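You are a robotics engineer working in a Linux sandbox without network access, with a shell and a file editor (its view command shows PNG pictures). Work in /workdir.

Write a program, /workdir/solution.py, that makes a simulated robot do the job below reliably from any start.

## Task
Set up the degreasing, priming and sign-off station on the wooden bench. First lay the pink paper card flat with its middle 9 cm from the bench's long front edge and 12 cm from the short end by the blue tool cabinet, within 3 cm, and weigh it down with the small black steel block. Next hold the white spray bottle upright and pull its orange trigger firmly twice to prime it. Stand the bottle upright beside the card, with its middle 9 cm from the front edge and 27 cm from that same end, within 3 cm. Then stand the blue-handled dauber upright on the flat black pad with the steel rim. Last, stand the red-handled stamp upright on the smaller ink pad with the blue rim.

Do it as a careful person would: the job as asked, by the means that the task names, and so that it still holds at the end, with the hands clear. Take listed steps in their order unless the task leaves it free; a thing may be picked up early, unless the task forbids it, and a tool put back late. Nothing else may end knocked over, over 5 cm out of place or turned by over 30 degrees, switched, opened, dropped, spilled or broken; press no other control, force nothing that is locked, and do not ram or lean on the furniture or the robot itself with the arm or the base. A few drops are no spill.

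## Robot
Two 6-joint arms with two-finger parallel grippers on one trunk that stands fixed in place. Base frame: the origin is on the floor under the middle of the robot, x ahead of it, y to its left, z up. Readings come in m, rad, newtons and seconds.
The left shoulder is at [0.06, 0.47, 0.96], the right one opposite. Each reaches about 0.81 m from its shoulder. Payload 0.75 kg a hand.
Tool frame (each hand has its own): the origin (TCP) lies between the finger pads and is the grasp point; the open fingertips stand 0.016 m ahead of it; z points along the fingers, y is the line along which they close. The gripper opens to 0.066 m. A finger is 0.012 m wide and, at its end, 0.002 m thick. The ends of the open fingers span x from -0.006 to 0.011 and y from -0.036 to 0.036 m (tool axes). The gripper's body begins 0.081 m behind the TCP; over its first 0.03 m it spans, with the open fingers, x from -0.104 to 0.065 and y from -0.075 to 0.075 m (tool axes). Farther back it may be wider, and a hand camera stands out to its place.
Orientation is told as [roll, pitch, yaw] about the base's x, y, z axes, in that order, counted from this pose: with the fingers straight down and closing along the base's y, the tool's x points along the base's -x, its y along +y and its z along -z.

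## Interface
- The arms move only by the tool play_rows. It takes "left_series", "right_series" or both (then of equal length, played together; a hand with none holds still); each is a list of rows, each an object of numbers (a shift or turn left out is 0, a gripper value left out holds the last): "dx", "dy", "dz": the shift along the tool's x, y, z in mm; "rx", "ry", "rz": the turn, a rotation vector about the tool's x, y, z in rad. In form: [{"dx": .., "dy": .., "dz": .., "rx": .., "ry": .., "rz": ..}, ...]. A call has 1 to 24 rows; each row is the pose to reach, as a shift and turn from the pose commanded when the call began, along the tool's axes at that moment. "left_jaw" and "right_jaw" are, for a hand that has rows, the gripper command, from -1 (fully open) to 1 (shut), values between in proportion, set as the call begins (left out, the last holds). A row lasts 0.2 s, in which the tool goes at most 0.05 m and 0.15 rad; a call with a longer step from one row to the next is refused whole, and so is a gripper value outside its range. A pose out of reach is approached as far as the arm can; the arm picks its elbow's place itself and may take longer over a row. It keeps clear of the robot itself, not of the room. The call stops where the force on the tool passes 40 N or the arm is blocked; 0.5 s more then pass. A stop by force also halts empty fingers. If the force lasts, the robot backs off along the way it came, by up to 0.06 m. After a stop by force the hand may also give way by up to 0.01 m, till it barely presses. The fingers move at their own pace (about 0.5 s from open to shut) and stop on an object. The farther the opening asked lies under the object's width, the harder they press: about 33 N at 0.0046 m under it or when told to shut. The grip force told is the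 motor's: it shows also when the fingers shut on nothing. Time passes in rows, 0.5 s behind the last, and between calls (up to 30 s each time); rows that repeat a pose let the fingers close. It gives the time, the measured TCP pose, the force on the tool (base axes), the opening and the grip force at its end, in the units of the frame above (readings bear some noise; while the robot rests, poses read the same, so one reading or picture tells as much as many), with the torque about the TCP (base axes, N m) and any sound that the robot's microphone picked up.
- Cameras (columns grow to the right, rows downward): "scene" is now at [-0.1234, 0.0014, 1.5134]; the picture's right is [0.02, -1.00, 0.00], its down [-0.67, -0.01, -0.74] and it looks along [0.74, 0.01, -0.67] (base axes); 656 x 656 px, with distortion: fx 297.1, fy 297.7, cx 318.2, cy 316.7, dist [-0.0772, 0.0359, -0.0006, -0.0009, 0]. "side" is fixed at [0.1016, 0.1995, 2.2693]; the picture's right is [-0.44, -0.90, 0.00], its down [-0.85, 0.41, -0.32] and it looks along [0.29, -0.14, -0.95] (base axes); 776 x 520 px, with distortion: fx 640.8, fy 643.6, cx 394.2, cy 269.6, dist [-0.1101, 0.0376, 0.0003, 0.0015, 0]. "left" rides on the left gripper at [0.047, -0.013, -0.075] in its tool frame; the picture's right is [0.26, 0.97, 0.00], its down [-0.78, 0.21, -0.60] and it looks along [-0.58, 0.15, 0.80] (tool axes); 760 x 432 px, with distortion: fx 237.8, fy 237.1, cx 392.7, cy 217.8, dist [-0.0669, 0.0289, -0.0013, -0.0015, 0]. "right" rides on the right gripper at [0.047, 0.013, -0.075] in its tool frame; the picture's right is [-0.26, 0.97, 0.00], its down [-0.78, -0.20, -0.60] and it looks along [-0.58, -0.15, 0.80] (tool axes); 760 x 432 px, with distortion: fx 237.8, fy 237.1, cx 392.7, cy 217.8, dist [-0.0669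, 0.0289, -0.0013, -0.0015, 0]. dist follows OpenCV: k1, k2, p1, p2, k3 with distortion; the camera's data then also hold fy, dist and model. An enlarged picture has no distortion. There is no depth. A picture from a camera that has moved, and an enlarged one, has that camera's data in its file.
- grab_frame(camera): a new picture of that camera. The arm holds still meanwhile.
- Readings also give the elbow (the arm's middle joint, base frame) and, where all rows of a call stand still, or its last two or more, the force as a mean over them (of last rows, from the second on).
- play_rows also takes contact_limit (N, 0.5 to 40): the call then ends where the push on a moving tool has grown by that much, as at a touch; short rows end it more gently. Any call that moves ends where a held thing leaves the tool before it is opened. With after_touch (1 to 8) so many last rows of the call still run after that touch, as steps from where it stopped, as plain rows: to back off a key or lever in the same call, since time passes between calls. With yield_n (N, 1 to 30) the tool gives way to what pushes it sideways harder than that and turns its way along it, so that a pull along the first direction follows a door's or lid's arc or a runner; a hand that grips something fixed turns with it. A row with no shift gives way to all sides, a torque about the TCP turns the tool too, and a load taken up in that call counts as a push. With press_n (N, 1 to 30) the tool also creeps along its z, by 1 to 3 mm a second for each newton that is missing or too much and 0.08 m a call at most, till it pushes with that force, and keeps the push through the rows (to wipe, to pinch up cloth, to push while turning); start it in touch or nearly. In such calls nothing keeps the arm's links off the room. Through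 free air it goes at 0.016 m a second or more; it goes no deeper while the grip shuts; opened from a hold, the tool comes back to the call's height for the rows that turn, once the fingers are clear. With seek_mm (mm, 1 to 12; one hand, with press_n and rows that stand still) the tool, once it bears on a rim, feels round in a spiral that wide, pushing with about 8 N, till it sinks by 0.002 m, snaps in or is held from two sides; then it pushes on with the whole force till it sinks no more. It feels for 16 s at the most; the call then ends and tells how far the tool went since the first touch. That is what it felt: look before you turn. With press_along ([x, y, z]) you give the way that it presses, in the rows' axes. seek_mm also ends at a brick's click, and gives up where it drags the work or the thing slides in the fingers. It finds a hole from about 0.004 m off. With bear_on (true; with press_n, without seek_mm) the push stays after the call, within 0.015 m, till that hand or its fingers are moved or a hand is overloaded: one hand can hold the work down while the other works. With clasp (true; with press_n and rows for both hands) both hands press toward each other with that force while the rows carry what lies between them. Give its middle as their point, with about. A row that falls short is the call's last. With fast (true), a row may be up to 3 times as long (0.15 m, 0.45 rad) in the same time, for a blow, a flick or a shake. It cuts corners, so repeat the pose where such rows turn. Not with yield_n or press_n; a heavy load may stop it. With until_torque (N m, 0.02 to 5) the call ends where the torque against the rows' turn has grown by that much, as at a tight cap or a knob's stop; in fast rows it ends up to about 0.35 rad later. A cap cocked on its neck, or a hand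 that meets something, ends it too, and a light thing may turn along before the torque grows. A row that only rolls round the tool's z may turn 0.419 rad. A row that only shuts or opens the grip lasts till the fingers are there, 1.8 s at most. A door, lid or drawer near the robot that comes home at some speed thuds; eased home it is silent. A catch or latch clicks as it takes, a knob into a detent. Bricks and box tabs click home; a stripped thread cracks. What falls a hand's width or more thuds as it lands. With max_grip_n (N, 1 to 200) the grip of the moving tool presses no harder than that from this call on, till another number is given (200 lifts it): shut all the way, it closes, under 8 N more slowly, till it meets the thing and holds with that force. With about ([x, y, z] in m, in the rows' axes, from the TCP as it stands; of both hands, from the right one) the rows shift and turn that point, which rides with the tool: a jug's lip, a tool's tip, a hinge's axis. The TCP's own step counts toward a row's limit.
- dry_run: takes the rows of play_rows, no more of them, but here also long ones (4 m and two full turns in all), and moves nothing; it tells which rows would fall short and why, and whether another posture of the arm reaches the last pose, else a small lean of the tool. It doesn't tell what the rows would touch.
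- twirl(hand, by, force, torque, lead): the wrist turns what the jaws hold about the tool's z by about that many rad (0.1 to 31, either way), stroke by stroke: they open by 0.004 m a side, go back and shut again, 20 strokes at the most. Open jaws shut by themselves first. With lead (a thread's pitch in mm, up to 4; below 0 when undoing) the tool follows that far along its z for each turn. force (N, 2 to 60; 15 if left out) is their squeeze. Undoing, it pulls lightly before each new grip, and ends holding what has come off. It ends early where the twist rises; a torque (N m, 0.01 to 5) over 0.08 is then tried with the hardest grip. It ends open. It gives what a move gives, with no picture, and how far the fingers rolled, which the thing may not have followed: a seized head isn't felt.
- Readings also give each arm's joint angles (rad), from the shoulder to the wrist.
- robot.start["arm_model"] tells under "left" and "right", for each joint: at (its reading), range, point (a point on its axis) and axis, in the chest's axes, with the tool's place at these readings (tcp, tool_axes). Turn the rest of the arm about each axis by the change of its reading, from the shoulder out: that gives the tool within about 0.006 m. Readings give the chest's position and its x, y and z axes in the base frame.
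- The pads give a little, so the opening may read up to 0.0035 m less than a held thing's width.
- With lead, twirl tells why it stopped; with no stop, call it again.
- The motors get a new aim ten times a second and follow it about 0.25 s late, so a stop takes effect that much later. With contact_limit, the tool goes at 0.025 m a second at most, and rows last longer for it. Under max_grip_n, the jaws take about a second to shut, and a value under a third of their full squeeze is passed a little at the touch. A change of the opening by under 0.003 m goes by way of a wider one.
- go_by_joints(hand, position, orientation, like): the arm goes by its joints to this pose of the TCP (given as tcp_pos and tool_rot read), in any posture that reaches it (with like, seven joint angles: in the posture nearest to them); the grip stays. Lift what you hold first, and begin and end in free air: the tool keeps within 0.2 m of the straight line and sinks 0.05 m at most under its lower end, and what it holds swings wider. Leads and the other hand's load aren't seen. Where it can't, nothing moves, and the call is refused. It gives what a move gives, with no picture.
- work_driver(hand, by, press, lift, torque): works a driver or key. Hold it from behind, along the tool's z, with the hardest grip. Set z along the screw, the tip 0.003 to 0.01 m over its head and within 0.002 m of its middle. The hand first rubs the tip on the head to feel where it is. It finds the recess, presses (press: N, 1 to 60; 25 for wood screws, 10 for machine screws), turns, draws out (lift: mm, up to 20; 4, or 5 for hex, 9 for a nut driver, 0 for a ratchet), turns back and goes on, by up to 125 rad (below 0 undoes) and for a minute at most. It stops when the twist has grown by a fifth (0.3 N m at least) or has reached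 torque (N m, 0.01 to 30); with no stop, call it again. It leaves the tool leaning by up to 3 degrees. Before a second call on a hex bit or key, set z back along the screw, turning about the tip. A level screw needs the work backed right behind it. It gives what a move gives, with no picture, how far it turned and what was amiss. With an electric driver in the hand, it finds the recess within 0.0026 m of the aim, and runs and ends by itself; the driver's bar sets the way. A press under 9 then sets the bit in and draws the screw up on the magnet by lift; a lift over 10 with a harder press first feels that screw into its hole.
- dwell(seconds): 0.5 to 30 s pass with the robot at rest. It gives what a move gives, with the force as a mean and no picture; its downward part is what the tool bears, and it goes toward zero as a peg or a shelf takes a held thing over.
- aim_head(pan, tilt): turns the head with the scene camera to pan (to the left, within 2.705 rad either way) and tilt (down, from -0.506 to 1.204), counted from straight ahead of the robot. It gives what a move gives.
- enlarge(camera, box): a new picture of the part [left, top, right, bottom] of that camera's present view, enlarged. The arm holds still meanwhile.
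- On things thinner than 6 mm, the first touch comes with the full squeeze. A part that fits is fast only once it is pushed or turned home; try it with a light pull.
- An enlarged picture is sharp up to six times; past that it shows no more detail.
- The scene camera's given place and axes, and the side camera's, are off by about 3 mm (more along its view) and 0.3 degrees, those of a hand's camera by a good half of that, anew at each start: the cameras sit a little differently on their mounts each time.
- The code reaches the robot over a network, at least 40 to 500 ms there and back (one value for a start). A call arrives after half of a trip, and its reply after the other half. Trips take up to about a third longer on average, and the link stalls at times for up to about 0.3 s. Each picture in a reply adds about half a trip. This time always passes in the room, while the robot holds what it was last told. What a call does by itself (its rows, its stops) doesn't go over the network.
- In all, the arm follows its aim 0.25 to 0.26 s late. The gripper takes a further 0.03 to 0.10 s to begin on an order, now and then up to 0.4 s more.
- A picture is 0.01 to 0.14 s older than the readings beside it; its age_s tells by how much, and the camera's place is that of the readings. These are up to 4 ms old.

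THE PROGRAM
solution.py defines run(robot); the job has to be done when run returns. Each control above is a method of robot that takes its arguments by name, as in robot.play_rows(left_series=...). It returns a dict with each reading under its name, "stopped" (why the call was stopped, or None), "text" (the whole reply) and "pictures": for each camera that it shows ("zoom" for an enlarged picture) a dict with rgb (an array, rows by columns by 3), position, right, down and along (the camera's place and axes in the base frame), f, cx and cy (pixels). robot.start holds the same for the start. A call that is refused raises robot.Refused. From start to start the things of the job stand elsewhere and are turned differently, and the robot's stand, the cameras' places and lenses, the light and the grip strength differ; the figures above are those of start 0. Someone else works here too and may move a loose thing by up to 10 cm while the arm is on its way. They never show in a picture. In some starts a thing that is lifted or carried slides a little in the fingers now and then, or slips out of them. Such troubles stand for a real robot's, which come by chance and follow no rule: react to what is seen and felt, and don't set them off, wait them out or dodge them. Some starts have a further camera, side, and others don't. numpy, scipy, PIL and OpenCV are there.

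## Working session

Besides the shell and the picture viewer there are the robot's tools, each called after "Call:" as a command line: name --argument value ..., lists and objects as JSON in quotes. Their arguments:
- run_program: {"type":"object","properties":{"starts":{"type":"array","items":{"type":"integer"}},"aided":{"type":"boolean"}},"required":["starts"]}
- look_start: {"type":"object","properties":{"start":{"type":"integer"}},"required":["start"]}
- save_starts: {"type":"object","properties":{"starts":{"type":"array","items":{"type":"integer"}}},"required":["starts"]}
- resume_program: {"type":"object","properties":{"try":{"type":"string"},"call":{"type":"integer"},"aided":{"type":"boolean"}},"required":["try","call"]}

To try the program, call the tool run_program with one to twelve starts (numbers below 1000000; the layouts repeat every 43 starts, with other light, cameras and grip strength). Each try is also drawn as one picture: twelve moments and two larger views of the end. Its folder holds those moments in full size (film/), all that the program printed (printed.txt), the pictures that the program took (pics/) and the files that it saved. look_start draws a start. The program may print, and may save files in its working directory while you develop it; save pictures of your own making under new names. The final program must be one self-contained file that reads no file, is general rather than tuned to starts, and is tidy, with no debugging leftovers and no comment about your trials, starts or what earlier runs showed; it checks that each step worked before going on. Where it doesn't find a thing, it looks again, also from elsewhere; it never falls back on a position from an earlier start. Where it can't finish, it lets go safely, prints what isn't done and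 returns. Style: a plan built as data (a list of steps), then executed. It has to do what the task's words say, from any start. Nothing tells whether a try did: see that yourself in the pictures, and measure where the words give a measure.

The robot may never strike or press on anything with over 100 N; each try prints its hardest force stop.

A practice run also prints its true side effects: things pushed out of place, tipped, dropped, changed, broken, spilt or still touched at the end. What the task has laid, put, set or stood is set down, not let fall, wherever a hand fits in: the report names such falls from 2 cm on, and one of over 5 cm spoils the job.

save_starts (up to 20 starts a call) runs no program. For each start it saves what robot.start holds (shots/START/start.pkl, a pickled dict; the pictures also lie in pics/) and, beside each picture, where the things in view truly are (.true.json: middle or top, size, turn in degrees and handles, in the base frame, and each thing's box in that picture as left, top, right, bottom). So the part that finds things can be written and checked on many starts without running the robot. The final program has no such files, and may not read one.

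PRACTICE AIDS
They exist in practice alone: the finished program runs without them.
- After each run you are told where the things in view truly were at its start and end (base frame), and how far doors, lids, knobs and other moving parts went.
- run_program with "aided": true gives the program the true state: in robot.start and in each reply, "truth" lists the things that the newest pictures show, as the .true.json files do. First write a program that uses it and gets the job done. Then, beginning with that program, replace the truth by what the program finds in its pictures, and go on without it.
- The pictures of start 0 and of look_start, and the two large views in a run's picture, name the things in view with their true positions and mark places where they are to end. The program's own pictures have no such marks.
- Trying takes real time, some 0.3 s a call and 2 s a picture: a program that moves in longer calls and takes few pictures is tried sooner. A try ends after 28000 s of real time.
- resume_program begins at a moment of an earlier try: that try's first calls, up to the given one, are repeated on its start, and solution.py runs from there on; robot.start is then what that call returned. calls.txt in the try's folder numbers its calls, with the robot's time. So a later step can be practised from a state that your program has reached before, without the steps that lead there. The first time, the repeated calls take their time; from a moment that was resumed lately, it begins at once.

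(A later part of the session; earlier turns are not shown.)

```bash
cd /workdir; cat dev/p6_handle.py
```

```text
# ---------------------------------------------------------------- planning a move

STAND_OFF = Pose(np.array([0.0, 0.0, -0.06]))
DRAW_BACK = Pose(np.array([0.0, 0.0, -0.045]))
SLIDE_ALLOWANCE = 0.012
DRAG_PRESS = 6.0
UNDERFOOT = ("bench", "card")
ALL_ROUND = tuple(range(0, 360, 10))
DETOURS = 0, 0.015, -0.015, 0.03, -0.03, 0.06, -0.06, 0.1, -0.1


@dataclass
class Hold:
    """How a thing is held, and how high over the bench it is carried.

    The fingers meet it at `height` over one of the `spots` of its foot, with the TCP `depth` short of that point.
    They come from one of the `headings` and `tilts`, in degrees. `weight` is given for a thing that bends the arm.
    """
    height: float
    depth: float
    width: float
    tilts: tuple
    headings: tuple
    lifts: tuple = (0.026, 0.045, 0.017)
    cameras_on_top: tuple = (False, True)
    spots: tuple = ((0.0, 0.0),)
    weight: float = 0.0

    def grips(self):
        """A stack of poses of the tool in the thing's frame."""
        turns = [tool_turn(np.radians(heading), np.radians(tilt), on_top)
                 for heading, tilt, on_top in itertools.product(self.headings, self.tilts, self.cameras_on_top)]
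        return stack([Pose(np.array([*spot, self.height]) - axes @ self.contact, axes)
                      for axes in turns for spot in self.spots])

    @property
    def contact(self):
        return np.array([FINGERTIP[0], 0.0, self.depth])

    @property
    def opening(self):
        return min(self.width + 0.028, OPEN)

    @property
    def release(self):
        return min(self.width + 0.018, OPEN)


HOLDS = {
    "block": Hold(0.015, 0.006, 0.03, (0, 15, 30, 45), (0, 180)),
    "ink pad": Hold(0.008, 0.011, 0.06, (0, 15, 30, 38), (0, 180), spots=((0, 0), (-0.02, 0), (0.02, 0))),
    "stamp": Hold(0.066, 0.002, 0.026, (15, 30, 38, 45, 52, 60, 66, 75), ALL_ROUND),
    "dauber": Hold(0.062, 0.002, 0.022, (15, 30, 45, 60), ALL_ROUND),
    "bottle": Hold(0.194, 0.005, 0.027, (80, 90), (-30, -20, -10, 0, 10, 20, 30, 172, 180, 188), (0.024, 0.045),
                   (True,), weight=6.0),
}
# How a flat thing is dragged under the fingertips.
DRAGS = {
    "card": Hold(0.001, 0.016, 0.004, (30,), ALL_ROUND, (0.0,), (False,), ((0, 0), (0, -0.016), (0, 0.016))),
    "ink pad": Hold(0.013, 0.016, 0.004, (30, 43), ALL_ROUND, (0.0,), spots=((0, 0), (-0.02, 0), (0.02, 0))),
}


@dataclass
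class Move:
    """Which arm takes a thing in which grip, where it is to be left, and its poses on the way to above there."""
    arm: Arm
    hold: Hold
    grip: Pose
    goal: Pose
    way: Pose = None


def comfort(room, arm, tools, gap, back=STAND_OFF, near=(), moved=None, weight=0.0):
    """How well the arm can work at each of a stack of tool poses, about 1 at best; minus infinity where it cannot."""
    keys = np.c_[tools.p, tools.R[:, 0], tools.R[:, 2]].round(4) + 0.0
    _, distinct, copies = np.unique(keys, axis=0, return_index=True, return_inverse=True)
    tools = tools[distinct]
    at, before = arm.joints_for(tools), arm.joints_for(tools * back)
    looking_down = -tools.R[:, 2] @ arm.mount.R[:, 2]
    leeway = np.minimum(arm.leeway(at), arm.leeway(before))
    able = (leeway > 0.03) & (np.abs(at - before).max(1) < 1.0) & (looking_down > 0.2)
    clear = np.zeros(len(at))
    if able.any():
        clear[able] = np.minimum(room.clearance(arm, at[able], gap, (*near, *UNDERFOOT), moved),
                                 room.clearance(arm, before[able], gap, near, moved))
    strain = ramp(at[:, 2], 1.2, 0.7) * (0.1 + 0.2 * weight)
    score = 0.5 * ramp(clear, 0, 0.03) + 0.25 * ramp(leeway, 0, 0.3) + 0.25 * ramp(looking_down, 0.2, 0.85) - strain
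    return np.where(clear > 0.003, score, -np.inf)[copies.ravel()]


def keeps_clear(clearances, margin):
    """Whether a way with these clearances keeps its margin, as far as its two ends allow."""
    widening = 0.001 * np.arange(len(clearances)) - 0.002
    needed = np.minimum(clearances[0] + widening, (clearances[-1] + widening)[::-1])
    return (clearances > np.minimum(needed, margin)).all()


def elbow_room(room, thing, pose):
    """How far the thing at this pose is from the others that stand as high, and from the furnishings."""
    others = [other.foot() for other in room.known(thing)
              if other.name not in UNDERFOOT and other.pose.p[2] + other.height > pose.p[2] + 0.003]
    others += [block for name, block in room.fixed if name in ("oven", "jug", "cup")]
    return min(thing.foot(pose).spacing(other) for other in others)


def headroom(room, thing, pose):
    """How far the thing keeps from the furnishings while it is lowered to this pose."""
    skin = pose.apply(np.vstack([thing.skin, thing.skin + UP * 0.026]))
    return min(block.distance(skin).min() for name, block in room.fixed if name not in UNDERFOOT)


def free_ways(room, thing, goal, lift):
    """Stacks of poses that take the thing at this height over the bench to above the goal, touching nothing."""
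    level = max(max(room.support(thing, thing.pose.p), goal.p[2]) + min(lift, 0.026), room.bench.p[2] + lift)
    first, last = (upright([*pose.p[:2], level], pose.yaw) for pose in (thing.pose, goal))
    blocks = [block for name, block in room.obstacles(thing) if name not in UNDERFOOT]
    half_way = first.nudged(first.twist_to(last) / 2)
    aside = unit(np.cross(UP, last.p - first.p + [1e-6, 0, 0]))
    ways = []
    for detour in DETOURS:
        via = half_way.shifted(aside * detour)
        if not detour or room.bench.inverse().apply(via.p)[:2].min() > 0.035:
            poses = stack([*between(first, via, 0.008), *between(via, last, 0.008)[1:]])
            skin = (poses[:, None] * Pose(thing.skin - UP * np.clip(lift - 0.014, 0.0, SLIDE_ALLOWANCE))).p
            close = [block for block in blocks if block.distance(poses.p).min() < thing.radius + thing.height + 0.02]
            clearances = np.min([block.distance(skin).min(1) for block in close] + [np.ones(len(skin))], axis=0)
            if keeps_clear(clearances, 0.006 if lift == 0 else 0.012):
                ways.append(poses)
    return ways


def path_along(room, thing, move, way):
    """The joints with which the move's arm takes the thing along this way; None if it cannot."""
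    arm, hold = move.arm, move.hold
    tools = way * move.grip
    if hold.weight:
        wanted, tools = tools[-1], arm.outward(tools, arm.joints_for(thing.pose * move.grip)[0, 1])
        if length(tools[-1].p - wanted.p) > 0.006:
            return None
    path = arm.trace(tools, 0.0)
    if path is None:
        return None
    clearances = room.clearance(arm, path, hold.width, UNDERFOOT, thing)
    return path if clearances.min() > 0 and keeps_clear(clearances, 0.012) else None


def rated_moves(room, thing, arm, hold, grips, goals):
    """(score, number of the goal, Move) for all grips and goals at which this arm can take and leave the thing."""
    places = stack([goal for goal, _ in goals])
    taking = (np.ones(1) if arm.held is thing else
              comfort(room, arm, thing.pose * grips, hold.opening, near=[thing.name], weight=hold.weight))
    grips, taking = grips[np.isfinite(taking)], taking[np.isfinite(taking)]
    if not len(taking):
        return []
    off_centre = length((grips * Pose(hold.contact)).p[:, :2])
    taking = taking - 3 * off_centre + room.random.normal(size=len(taking)) * min(0.08 * room.setbacks.total(), 0.2)
    goal_index, grip_index = np.indices((len(goals), len(taking))).reshape(2, -1)
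    tools = places[goal_index] * grips[grip_index]
    leaving = comfort(room, arm, tools, hold.release, DRAW_BACK, moved=thing, weight=hold.weight)
    swing = np.abs(arm.joints_for(tools) - arm.joints_for(thing.pose * grips)[grip_index]).max(1)
    scores = (np.minimum(leaving, taking[grip_index]) + (leaving + taking[grip_index]) / 2 - 0.06 * swing
              + np.array([liking for _, liking in goals])[goal_index])
    return [(scores[n], goal_index[n], Move(arm, hold, grips[grip_index[n]], places[goal_index[n]]))
            for n in np.flatnonzero(np.isfinite(scores) & (swing < 2.6))]


def choose_move(room, thing, goals, holds=HOLDS, arms=None, grips=None):
    """The best way to take the thing to one of the goals, which are (pose, liking) pairs."""
    hold, holder = holds[thing.name], room.holder(thing)
    arms, grips = ([holder], holder.grip[None]) if holder else (arms or room.arms.values(), grips or hold.grips())
    goals = [(goal, liking + 80 * min(space - 0.015, 0.0)) for goal, liking in goals
             if elbow_room(room, thing, goal) > 0.004 and (space := headroom(room, thing, goal)) > 0.005]
    choices = sorted((choice for arm in arms if goals for choice in rated_moves(room, thing, arm, hold, grips, goals)),
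                     key=lambda choice: -choice[0])
    ranks = np.unique(np.geomspace(1, len(choices), 70).round().astype(int)) if choices else []
    for lift in hold.lifts:
        ways = {}
        for _, number, move in (choices[rank - 1] for rank in ranks):
            if number not in ways:
                ways[number] = free_ways(room, thing, move.goal, lift)
            move.way = next((way for way in ways[number] if path_along(room, thing, move, way) is not None), None)
            if move.way:
                return move
    raise NoWay(f"no way was found to move the {thing.name}")


def goals_about(place, yaws, shifts=(), cost=12.0):
    """Goals at this place and at these distances round it, liked the less the farther off they are."""
    offsets = [np.zeros(3)] + [turn(UP * angle)[:, 0] * shift for shift in shifts for angle in np.arange(8) * np.pi / 4]
    return [(upright(place + offset, yaw), -cost * length(offset)) for offset in offsets for yaw in yaws]


# ---------------------------------------------------------------- picking up and setting down

def reach_for(room, thing, move, clear_by=0.0):
    """Brings the open hand to its grip in stages, and looks before each."""
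    arm, gap, planned = move.arm, move.hold.opening, thing.pose
    room.park(room.other(arm))
    far = arm.joints_for(stack([thing.pose * move.grip * Pose(STAND_OFF.p * share) for share in (2.0, 1.5, 1.0)]))
    usable = (arm.leeway(far) > 0) & (np.abs(far - far[-1]).max(1) < 1.0)
    if abs(arm.gap - gap) > 0.004:
        arm.set_gap(gap)
    view = room.look_from(arm, far[np.argmax(np.minimum(room.clearance(arm, far, gap), 0.04) * usable)])
    for share, within, blocked_at in (0.9, 0.007, 0.03), (0.35, 0.0025, 0.02), (clear_by, 0.002, 0.008):
        if thing.tall and share > 0.3:
            room.track_down(thing)
        seen, view = room.watch(arm, thing, view), None
        change = planned.twist_to(thing.pose)
        if length(change[:3]) > 0.015 or length(change[3:]) > 0.35:
            raise Moved(f"the {thing.name} is not where it was")
        if not seen and not thing.tall and share > 0.3:
            raise Trouble(f"the {arm.side} hand does not see the {thing.name}")
        arm.settle(thing.pose * move.grip * Pose(STAND_OFF.p * share), within * np.array([1, 1, 1.6]), blocked_at)


def pick_up(room, thing, move):
    """Grips the thing and lifts it to the height of its way."""
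    arm, hold = move.arm, move.hold
    reach_for(room, thing, move)
    unmoved = length(thing.pose.p - thing.first_seen.p) < NOTABLE_SHIFT
    thing.home = thing.home or (thing.pose if unmoved else thing.first_seen)
    arm.set_gap(0.0)
    if abs(arm.gap - hold.width) > 0.008:
        arm.set_gap(hold.opening)
        raise Trouble(f"the grip on the {thing.name} failed")
    in_hand = arm.pose.inverse() * thing.pose
    arm.grip = in_hand.shifted([0, -in_hand.apply(UP * hold.height)[1], 0]).inverse()
    arm.held, arm.held_gap, arm.slid = thing, arm.gap, 0.0
    lifted = between(arm.pose, arm.pose.shifted(UP * (move.way.p[0, 2] - thing.pose.p[2])))
    if hold.weight:
        arm.follow(arm.joints_for(arm.outward(lifted, arm.joints[1])), 0.04, sag=arm.sag + arm.bearing(hold.weight))
    else:
        arm.move(lifted[-1])


def carry(room, thing, move):
    """Takes the thing along its way, after picking it up if need be. A light one is looked at every so often."""
    arm = move.arm
    if arm.held is not thing:
        pick_up(room, thing, move)
    if move.hold.weight:
        return arm.follow(arm.joints_for(arm.outward(move.way * arm.grip, arm.joints[1])), 0.1)
    count = len(move.way.p)
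    for stretch in np.array_split(np.arange(count), count // 10 + 1):
        room.watch(arm)
        poses = move.way[stretch].shifted(UP * arm.slid)
        path = arm.trace(poses * arm.grip, leeway=-0.08)
        if path is None or room.clearance(arm, path, arm.gap, UNDERFOOT).min() < -0.005:
            raise Trouble(f"the {arm.side} arm cannot take the {thing.name} any farther")
        shortfall = poses.p[0, 2] - thing.pose.p[2]
        if shortfall > 0.006:
            arm.move(arm.pose.shifted(UP * shortfall))
        arm.follow(path, 0.1)
    room.watch(arm)


def set_down(room, arm, goal=None):
    """Lowers the held thing until it stands, at the goal or else right below, then lets go and draws back."""
    thing, hold = arm.held, HOLDS[arm.held.name]
    if goal is None:
        goal = upright([*thing.pose.p[:2], room.support(thing, thing.pose.p)], thing.pose.yaw)
    else:
        arm.settle(goal.shifted(UP * (0.014 + arm.slid)) * arm.grip, np.array([0.0025, 0.0025, 0.01]))
    sag = arm.sag - arm.bearing(hold.weight)
    for aim in np.arange(arm.slid - 0.005, -0.018, -0.006):
        arm.move(goal.shifted(UP * aim) * arm.grip, 0.025, sag=sag)
        height = thing.pose.p[2] - goal.p[2]
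        if height - aim > (0.002 if height < 0.004 else 0.012):
            break
    if height - aim > 0.01:
        arm.move(arm.pose, sag=sag)
    thing.pose, arm.held = upright([*thing.pose.p[:2], goal.p[2]], thing.pose.yaw), None
    arm.set_gap(hold.release)
    arm.move(arm.pose * DRAW_BACK, sag=sag)
    if thing.tall:
        room.track_down(thing)
    elif not room.watch(arm, thing):
        room.park(arm)
        room.take_stock()


def shift(room, thing, move):
    carry(room, thing, move)
    set_down(room, move.arm, None if move.hold.weight else move.goal)


def drag(room, thing, move):
    """Slides a flat thing over the bench under two fingertips, and looks and corrects until it is at the goal."""
    reach_for(room, thing, move, clear_by=0.2)
    arm, unloaded = move.arm, move.arm.sag
    arm.move(thing.pose * move.grip, 0.02, sag=unloaded - arm.bearing(DRAG_PRESS))
    try:
        for _ in range(4):
            move.grip = thing.pose.inverse() * arm.pose
            on_top = (np.abs(move.grip.apply(FINGERTIP)) < thing.foot().half - 0.004)[:2].all()
            if length(thing.pose.p - move.goal.p) < 0.004 or not on_top:
                break
            ways = free_ways(room, thing, upright(move.goal.p, thing.pose.yaw), 0.0)
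            path = next((path for way in ways if (path := path_along(room, thing, move, way)) is not None), None)
            if path is None:
                break
            arm.follow(path, 0.05)
            thing.pose = upright([*(arm.pose * move.grip.inverse()).p[:2], thing.pose.p[2]], thing.pose.yaw)
            if not room.watch(arm, thing):
                break
    finally:
        arm.move(arm.pose.shifted(UP * 0.004), sag=unloaded)
        arm.move(arm.pose.shifted(UP * 0.045))
    if not room.watch(arm, thing):
        raise Trouble(f"the {thing.name} is not to be seen")


def way_aside(room, thing, kept_free=(), holds=HOLDS):
    """The move to a near and roomy spot where the thing can be gripped again, clear of the card and of these boxes."""
    spots = level_grid(room.bench, np.arange(0.04, 0.29, 0.02), np.arange(0.04, 0.8, 0.02)).reshape(-1, 3)
    kept_free = [*kept_free, *(other.foot() for other in room.known(thing) if other.name == "card")]
    angles, goals = (0.0, -0.5, 0.5) if holds is HOLDS else (0.0,), []
    for place, angle in itertools.product(spots[length(spots - thing.pose.p) < 0.3], angles):
        goal = upright(place, thing.pose.yaw + angle)
        spacing = min([elbow_room(room, thing, goal), *map(thing.foot(goal).spacing, kept_free)])
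        if spacing > 0.015 and room.bench.inverse().apply(goal.apply(thing.points))[:, :2].min() > 0.012:
            stretch = max(min(length(place - arm.shoulder) for arm in room.arms.values()), 0.55)
            effort = length(place - thing.pose.p) + stretch + 0.03 * abs(angle)
            goals.append((goal, 15 * min(spacing, 0.04) - 3 * effort))
    grips, gap = HOLDS[thing.name].grips(), HOLDS[thing.name].opening
    in_reach = ((goal, liking) for goal, liking in sorted(goals, key=lambda goal: -goal[1])
                if any(comfort(room, arm, goal * grips, gap, moved=thing).max() > 0 for arm in room.arms.values()))
    while batch := list(itertools.islice(in_reach, 40)):
        with suppress(NoWay):
            return choose_move(room, thing, batch, holds)
    raise NoWay(f"no spot was found to set the {thing.name} aside")


def make_way(room, thing, choose, *spared):
    """The move that `choose()` finds for the thing, after as few others as it takes have been set aside."""
    movable = [other for other in room.loose(thing, *spared, *room.finished)
               if other.name in ("stamp", "dauber", "block", "ink pad") and length(other.pose.p - thing.pose.p) < 0.4]
    counts = range(1 if room.holder(thing) else 4)
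    for blockers in (some for count in counts for some in itertools.combinations(movable, count)):
        poses = [blocker.pose for blocker in blockers]
        try:
            for blocker in blockers:
                blocker.pose = None
            move = choose()
        except NoWay:
            continue
        finally:
            for blocker, pose in zip(blockers, poses):
                blocker.pose = pose
        kept_free = [*map(thing.foot, move.way[::3]), thing.foot(move.goal), *kept_for_later(room)]
        for blocker in blockers:
            shift(room, blocker, way_aside(room, blocker, kept_free))
        return choose() if blockers else move
    raise NoWay(f"no way was found to move the {thing.name}")


def kept_for_later(room):
    """Boxes round the bottle's way to its place and round the ink pad's own place."""
    bottle, pad = room.things["bottle"], room.things["ink pad"]
    goal = upright(room.bench.apply([*BOTTLE_PLACE, 0]), bottle.pose.yaw)
    return [bottle.foot(pose) for pose in between(bottle.pose, goal, 0.04)] + [pad.foot(pad.home)]
```

```bash
cd /workdir; cat dev/p7_steps.py; cat dev/dbg.py
```

```text
# ---------------------------------------------------------------- the steps

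CARD_PLACE = (0.09, 0.12)
BOTTLE_PLACE = (0.09, 0.27)
TRIGGER = np.array([0.044, 0.0, 0.208])
PULL_DEPTH = 0.043
# How far a push on the trigger swings the held bottle's foot toward its nozzle.
SWING = 0.008
SLID_DOWN = "the bottle has slid down in the fingers"


def is_at(room, thing, place, within=0.027):
    return not room.holder(thing) and length(room.bench.inverse().apply(thing.pose.p)[:2] - place) < within


def slide_to(room, card, place):
    """Slides the card to the place, as clear of the ink pad's own place as can be."""
    pad, middle = room.things["ink pad"], room.bench.apply([*place, 0])
    pad_place = pad.foot(pad.home)

    def choose():
        goals = [(goal, liking + 25 * min(card.foot(goal).spacing(pad_place), 0.0))
                 for goal, liking in goals_about(middle, [card.pose.yaw], (0.009, 0.017))]
        return choose_move(room, card, goals, DRAGS)

    for thing in room.loose(card):
        if not thing.flat and not thing.tall and card.foot().spacing(thing.foot()) < -0.01:
            shift(room, thing, way_aside(room, thing, [card.foot(upright(middle, card.pose.yaw))]))
    drag(room, card, make_way(room, card, choose))


def is_home(room, thing):
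    if thing.home is None:
        return True
    angle = (thing.pose.yaw - thing.home.yaw + thing.symmetry / 2) % thing.symmetry - thing.symmetry / 2
    return not room.holder(thing) and length((thing.pose.p - thing.home.p)[:2]) < 0.046 and abs(angle) < 0.47


def put_back(room, thing):
    """Puts a thing that was set aside back near where it stood, as clear of the card as can be.

    If it cannot be gripped where it lies, it is first dragged to where it can.
    """
    card, bottle = room.things["card"], room.things["bottle"]
    bottle_place = bottle.foot(upright(room.bench.apply([*BOTTLE_PLACE, 0]), bottle.pose.yaw))
    goals = goals_about(thing.home.p, thing.home.yaw + np.array([-0.36, -0.18, 0, 0.18, 0.36]), (0.02, 0.03, 0.04), 5.0)
    goals = [(goal, liking + 40 * min(thing.foot(goal).spacing(card.foot()), 0.004)
              + 10 * min(thing.foot(goal).spacing(bottle_place), 0.0)) for goal, liking in goals]
    try:
        shift(room, thing, make_way(room, thing, lambda: choose_move(room, thing, goals)))
    except NoWay:
        if any(arm.held for arm in room.arms.values()):
            raise
        drag(room, thing, way_aside(room, thing, holds=DRAGS))
    if is_home(room, thing):
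        thing.home = None


def stands_on(room, thing, base):
    x, y, z = base.pose.inverse().apply(thing.pose.p)
    half_x, half_y, _ = base.foot().half
    return not room.holder(thing) and abs(x) < half_x - 0.022 and abs(y) < half_y - 0.016 and z > base.height - 0.003


def stand_on(room, thing, base):
    """Stands the thing near the middle of the base: lengthwise on a pad, and clear of the ink pad on the card."""
    def choose():
        middle, yaws = base.pose.apply(UP * base.height), base.pose.yaw + np.radians(ALL_ROUND)
        if base.name == "card":
            pad = room.things["ink pad"]
            goals = [(goal, liking + 30 * min(thing.foot(goal).spacing(pad.foot(pad.home)), 0.02))
                     for goal, liking in goals_about(middle, yaws[::3], (0.008, 0.016))]
        else:
            goals = [(goal, liking - 0.4 * np.sin(goal.yaw - base.pose.yaw) ** 2)
                     for goal, liking in goals_about(middle, yaws, (0.009,), 40.0)]
        return choose_move(room, thing, goals)

    shift(room, thing, make_way(room, thing, choose, base))


def bottle_goals(room, bottle, place, short_by=0.0):
    """Goals at the place and, liked far less, on the way there, from where the other hand can go on."""
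    place = room.bench.apply([*place, 0]) - short_by * bottle.pose.R[:, 0] * [1, 1, 0]
    yaws = bottle.pose.yaw + np.radians(np.arange(-50, 51, 10))
    goals = goals_about(place, yaws, (0.014,))
    for share in np.linspace(0.2, 1.0, 5):
        stop = place + share * (bottle.pose.p - place) * [1, 1, 0]
        goals += [(goal, -0.9 - 3 * length(stop - place)) for goal, _ in goals_about(stop, yaws)]
    return goals


def trigger_touch(bottle_pose):
    """The pose of a shut hand whose fingertips touch the trigger from the front."""
    return bottle_pose * Pose(TRIGGER, tool_turn(np.pi, np.radians(85), True)) * Pose(-FINGERTIP)


def sight_trigger(room, view, bottle):
    """Puts the held bottle's place right, sideways, in height and in turn, by its orange parts seen from the front."""
    orange = Thing("spray head", [part for part in bottle.parts if part[0] == "orange"], bottle.boxes, bottle.mark)
    silhouette = Silhouette(view, orange, bottle.pose, room.bench)
    sideways = bottle.pose.R[:, 1]
    twists = np.array([[*sideways, 0, 0, 0], [*UP, 0, 0, 0], [*(-20 * TRIGGER[0] * sideways), *(20 * UP)]]) * 0.001
    pose = silhouette.climb(bottle.pose, twists, (6, 3, 1, 0.5), 0.025)[1]
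    if silhouette.sighting(pose).fit < GOOD_FIT:
        raise Trouble("the trigger is not to be seen")
    holder = room.holder(bottle)
    bottle.pose, holder.grip = pose, pose.inverse() * holder.pose


def blocks_trigger(grip):
    """Whether this grip on the bottle is so slanting and so high up that a fingertip stands behind the trigger."""
    return grip.R[0, 2] < 0.95 and grip.apply(HOLDS["bottle"].contact)[2] > HOLDS["bottle"].height + 0.005


def is_primed(room, bottle, pulls, place):
    return room.pulls >= pulls


def prime(room, bottle, pulls, place):
    """One hand holds the bottle up by its neck, over its place; the other presses the trigger home."""
    def choose():
        grips, goals = HOLDS["bottle"].grips(), bottle_goals(room, bottle, place, SWING)
        from_behind = grips[grips.R[:, 0, 2] > 0]
        touches = trigger_touch(stack([goal for goal, _ in goals]).shifted(UP * 0.02))
        holder = room.holder(bottle) or min(room.arms.values(), key=lambda arm: arm.shoulder @ bottle.pose.R[:, 0])
        eases = comfort(room, room.other(holder), touches, OPEN, moved=bottle)
        goals = [(goal, liking + ease) for (goal, liking), ease in zip(goals, eases) if np.isfinite(ease)]
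        return choose_move(room, bottle, goals, arms=[holder], grips=from_behind)

    move = make_way(room, bottle, choose)
    carry(room, bottle, move)
    hand = room.other(move.arm)

    def short_of_trigger(distance):
        return trigger_touch(bottle.pose) * Pose(-UP * distance)

    hand.set_gap(OPEN)
    room.look_from(hand, hand.joints_for(short_of_trigger(0.075))[0])
    hand.settle(short_of_trigger(0.04), 0.006)
    sight_trigger(room, room.look(hand), bottle)
    if blocks_trigger(move.arm.grip) and not room.setbacks[SLID_DOWN]:
        raise Trouble(SLID_DOWN)
    hand.set_gap(0.004)
    depth = PULL_DEPTH
    for _ in range(pulls + 3):
        if room.pulls >= pulls:
            break
        for distance in 0.025, 0.012:
            hand.settle(short_of_trigger(distance), 0.003)
            sight_trigger(room, hand.picture(), bottle)
        clicks, sag, ready = room.link.clicks, hand.sag, short_of_trigger(0.025)
        hand.play(hand.line_to(short_of_trigger(-depth).shifted(UP * -0.003)), 0.08)
        hand.move(ready, sag=sag)
        room.pulls += room.link.clicks > clicks
        depth += 0.005 * (room.link.clicks == clicks)
        move.arm.track_load()
    hand.move(short_of_trigger(0.06))
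    room.park(hand)


def stand_at(room, bottle, place):
    """Stands the bottle at the place. If the hand that holds it cannot reach that far, the other one takes over."""
    def choose():
        return choose_move(room, bottle, bottle_goals(room, bottle, place))

    if room.holder(bottle):
        set_down(room, room.holder(bottle))
    if not is_at(room, bottle, place, within=0.022):
        shift(room, bottle, make_way(room, bottle, choose))


@dataclass
class Step:
    """`do` and `check` are called with the room, the things that `names` lists, and `details`.

    The later steps do not build on a step that is a `tidying`, so they go on if it has to be given up.
    """
    words: str
    do: callable
    check: callable
    names: tuple
    details: tuple = ()
    tidying: bool = False


PLAN = [
    Step("lay the card at its place", slide_to, is_at, ("card",), (CARD_PLACE,)),
    Step("weigh the card down with the block", stand_on, stands_on, ("block", "card")),
    Step("put the ink pad back, if it was in the way", put_back, is_home, ("ink pad",), tidying=True),
    Step("hold the bottle upright and pull its trigger twice", prime, is_primed, ("bottle",), (2, BOTTLE_PLACE)),
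    Step("stand the bottle beside the card", stand_at, is_at, ("bottle",), (BOTTLE_PLACE,)),
    Step("stand the dauber on the primer pad", stand_on, stands_on, ("dauber", "primer pad")),
    Step("stand the stamp on the ink pad", stand_on, stands_on, ("stamp", "ink pad")),
]


# ---------------------------------------------------------------- carrying out the plan

ROUNDS = 40
SAME_SETBACKS = 4


def clear_hands(room):
    """Sets down whatever is held, and draws both arms back."""
    for arm in sorted(room.arms.values(), key=lambda arm: bool(arm.held)):
        thing = arm.held
        if thing:
            on_bench = upright([*thing.pose.p[:2], room.bench.p[2]], thing.pose.yaw)
            try:
                aside = None if elbow_room(room, thing, on_bench) > 0.002 else way_aside(room, thing)
            except NoWay:
                aside = None
            if aside:
                shift(room, thing, aside)
            else:
                set_down(room, arm)
        cramped = room.clearance(arm, arm.joints, arm.gap)[0] < 0.012 or (room.missing() and not arm.at_rest)
        if cramped and arm.trace(arm.pose * STAND_OFF) is not None:
            arm.move(arm.pose * STAND_OFF)
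        room.park(arm)


def is_done(room, step):
    things = [room.things[name] for name in step.names]
    return all(thing.pose for thing in things) and step.check(room, *things, *step.details)


def next_step(room):
    """The first step whose check fails. The things of the steps before it are then left alone."""
    done = list(itertools.takewhile(lambda step: step in room.given_up or is_done(room, step), PLAN))
    room.finished = [room.things[step.names[0]] for step in done]
    return PLAN[len(done)] if len(done) < len(PLAN) else None


def carry_out_plan(room):
    """Works on the first step that is not done, round by round, until a last look at everything finds none.

    After a setback, the hands are cleared and everything is looked at anew.
    """
    in_doubt = False
    for _ in range(ROUNDS):
        step = None
        try:
            if in_doubt or not next_step(room):
                clear_hands(room)
                room.take_stock()
                in_doubt = False
            if room.missing():
                raise Trouble(f"the {room.missing()[0].name} was not found")
            step = next_step(room)
            if not step:
                return
            things = [room.things[name] for name in step.names]
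            if any(arm.held not in (None, things[0]) for arm in room.arms.values()):
                clear_hands(room)
            step.do(room, *things, *step.details)
        except Moved as news:
            print(f"Planning anew: {news}.")
        except Trouble as trouble:
            print(f"Setback: {trouble}.")
            room.setbacks[str(trouble)] += 1
            in_doubt = True
            if room.setbacks[str(trouble)] >= SAME_SETBACKS:
                if not (step and step.tidying):
                    break
                room.given_up.append(step)
    raise Trouble("there were too many setbacks")


def run(robot):
    room = Room(robot)
    try:
        room.survey()
        carry_out_plan(room)
    except Trouble as trouble:
        print(f"Stopping: {trouble}.")
        for _ in range(3):
            try:
                clear_hands(room)
                break
            except Trouble as further:
                print(f"While clearing the hands: {further}.")
    undone = [step.words for step in PLAN if not is_done(room, step)]
    print("Not done: " + "; ".join(undone) + "." if undone else "All steps are done.")


import pickle, traceback, time as _time, functools
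np.set_printoptions(suppress=True, linewidth=200, precision=3, legacy="1.25")
_NM={'index card':'card','setting block':'block','spray bottle':'bottle','primer dauber':'dauber','rubber stamp':'stamp','ink pad':'ink pad','primer pad':'primer pad'}
_G={'n':0,'truth':{},'room':None,'pic':0}
_F=open('trace.txt','w')
def note(*a): print(f"[{_G['n']}]",*a,file=_F,flush=True)
def mm(v): return (np.array(v)*1000).round(1)
_call=Link.call
def _dcall(self,control,**k):
    _G['n']+=1
    r=_call(self,control,**k); _G['last']=r
    for t in r.get('truth') or []:
        if t['name'] in _NM: _G['truth'][_NM[t['name']]]=t
    if control in('play_rows','dwell'):
        h='left' if 'left_series' in k else 'right'
        extra={a:b for a,b in r.items() if not a.startswith(('left','right','chest','head')) and a not in('text','time','pictures','truth','stopped','stops so far')}
        o={a:(np.round(b,2) if not isinstance(b,bool) else b) for a,b in k.items() if 'series' not in a}
        note(control[:4],h[0],len(k.get(h+'_series',[])),o or '','t',r['time'],'F',r[h+'_force'],'gap',r[h+'_finger_gap'],r[h+'_grasp_force'],r['stopped'] or '',extra or '')
    return r
Link.call=_dcall
_play=Arm.play
def _dplay(self,path,*a,**k):
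    r=_play(self,path,*a,**k); e=self.pose_at(np.array(path)[-1]).twist_to(self.pose)
    note('   at',mm(self.pose.p-[0,0,.9]),'miss',mm(e[:3]),np.degrees(e[3:]).round(1),'dq',mm(self.joints-np.array(path)[-1]).round(0),'lead',mm(self.command-self.joints+self.error[:6]).round(0))
    return r
Arm.play=_dplay
_look=Arm.look
def _dlook(self,*a):
    p=self.pose; t=_time.process_time(); v=_look(self,*a); e=p.twist_to(self.pose); _G['pic']+=1
    note('look',self.side,'UNMATCHED' if self.strayed>1e-4 else '', 'fix',mm(e[:3]),np.degrees(e[3:]).round(1),'err',mm(self.error).round(0),'cam',mm(self.mount.p[1]),round(_time.process_time()-t,1))
    if v is not None and _G['room']:
        rm=_G['room']
        pickle.dump(dict(view=v.__dict__|{'pose':(v.pose.p,v.pose.R)},side=self.side,tool=(self.pose.p,self.pose.R),gap=self.gap,held=self.held and self.held.name,grip=self.grip and (self.grip.p,self.grip.R),bench=(rm.bench.p,rm.bench.R),things={n:(t.pose.p,t.pose.R) for n,t in rm.things.items() if t.pose},truth=dict(_G['truth'])),open(f"look{_G['n']:03d}.pkl",'wb'))
    return v
Arm.look=_dlook
_recheck=Room.recheck
def _drecheck(self,view,thing,refine=True):
    b=thing.pose; r=_recheck(self,view,thing,refine); t=_G['truth'].get(thing.name); head=view.pose.p[2]>1.45
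    e=mm(thing.pose.p-t['centre'])[:2] if t else None
    if (refine and not head) or r==GONE or length(thing.pose.p-b.p)>0.006 or (t and length(e)>16 and r==SEEN):
        s=_G.get('s'); note('  head' if head else '  hand',thing.name,r,s and (round(s.fit,2),round(s.in_view,2)),'moved',mm(thing.pose.p-b.p)[:2],round(np.degrees(b.twist_to(thing.pose)[5])),'true',e)
    return r
Room.recheck=_drecheck
_fit=fit_thing
def fit_thing(*a,**k):
    _G['s']=_fit(*a,**k); return _G['s']
_search=Room.search
def _dsearch(self,view,thing,*a):
    p=_search(self,view,thing,*a); t=_G['truth'].get(thing.name)
    if _G['n']>8 or p is None or (t and length(p.p[:2]-t['centre'][:2])>0.015): note('  search',thing.name,'head' if view.pose.p[2]>1.45 else 'hand',p and mm(p.p),'true',t and (mm(t['centre']),t.get('tilt')))
    return p
Room.search=_dsearch
_slide=Room.measure_slide
def _dslide(self,view,arm):
    _slide(self,view,arm); t=_G['truth'].get(arm.held.name)
    note('  slid',mm(arm.slid),'z',mm(arm.held.pose.p[2]-.9),'true',t and (mm(t['foot_top_z'][0]-.9),t['tilt'],mm(arm.held.pose.p-t['centre'])[:2]))
Room.measure_slide=_dslide
_init=Room.__init__
def _dinit(self,robot):
    _init(self,robot); _G['room']=self
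    for t in robot.start.get('truth') or []:
        if t['name'] in _NM: _G['truth'][_NM[t['name']]]=t
Room.__init__=_dinit
_choose=choose_move
def choose_move(room,thing,*a,**k):
    t=_time.process_time(); _G['quiet']=True
    try: m=_choose(room,thing,*a,**k)
    except Trouble: note('choose',thing.name,'NONE',[n for n,x in room.things.items() if x.pose is None],round(_time.process_time()-t,1)); raise
    finally: _G['quiet']=False
    z=(thing.pose*m.grip).R
    note('choose',thing.name,m.arm.side,'head',round(np.degrees(np.arctan2(z[1,2],z[0,2]))),'tilt',round(np.degrees(np.arccos(min(1,-z[2,2])))),'top',z[2,0]>0,'turn',round(np.degrees(thing.pose.twist_to(m.goal)[5])),'goal',mm(room.bench.inverse().apply(m.goal.p)),'lift',mm(m.way.p[-1,2]-m.goal.p[2]),round(_time.process_time()-t,1))
    return m
_tinit=Trouble.__init__
def _dt(self,*a):
    _tinit(self,*a)
    if not _G.get('quiet'): note('TROUBLE',*a)
Trouble.__init__=_dt

def _wrap(step):
    do=step.do
    def f(room,*a):
        note('STEP',step.words); do(room,*a)
        note('DONE',is_done(room,step),{n:(t.pose and mm(room.bench.inverse().apply(t.pose.p))[:2].round().tolist()) for n,t in room.things.items() if n in step.names})
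    step.do=f
for _s in PLAN: _wrap(_s)
_sight=sight_trigger
def sight_trigger(room,view,bottle):
    b=bottle.pose; _sight(room,view,bottle); note('  trigger moved',mm(bottle.pose.p-b.p),'z',mm(bottle.pose.p[2]-.9),[(t.get('tilt'),t.get('now'),t.get('foot_top_z')) for t in _G['last'].get('truth') or [] if 'bottle' in t['name']])
_run=run
def run(robot):
    try: _run(robot)
    except Exception: note(traceback.format_exc()); raise
```

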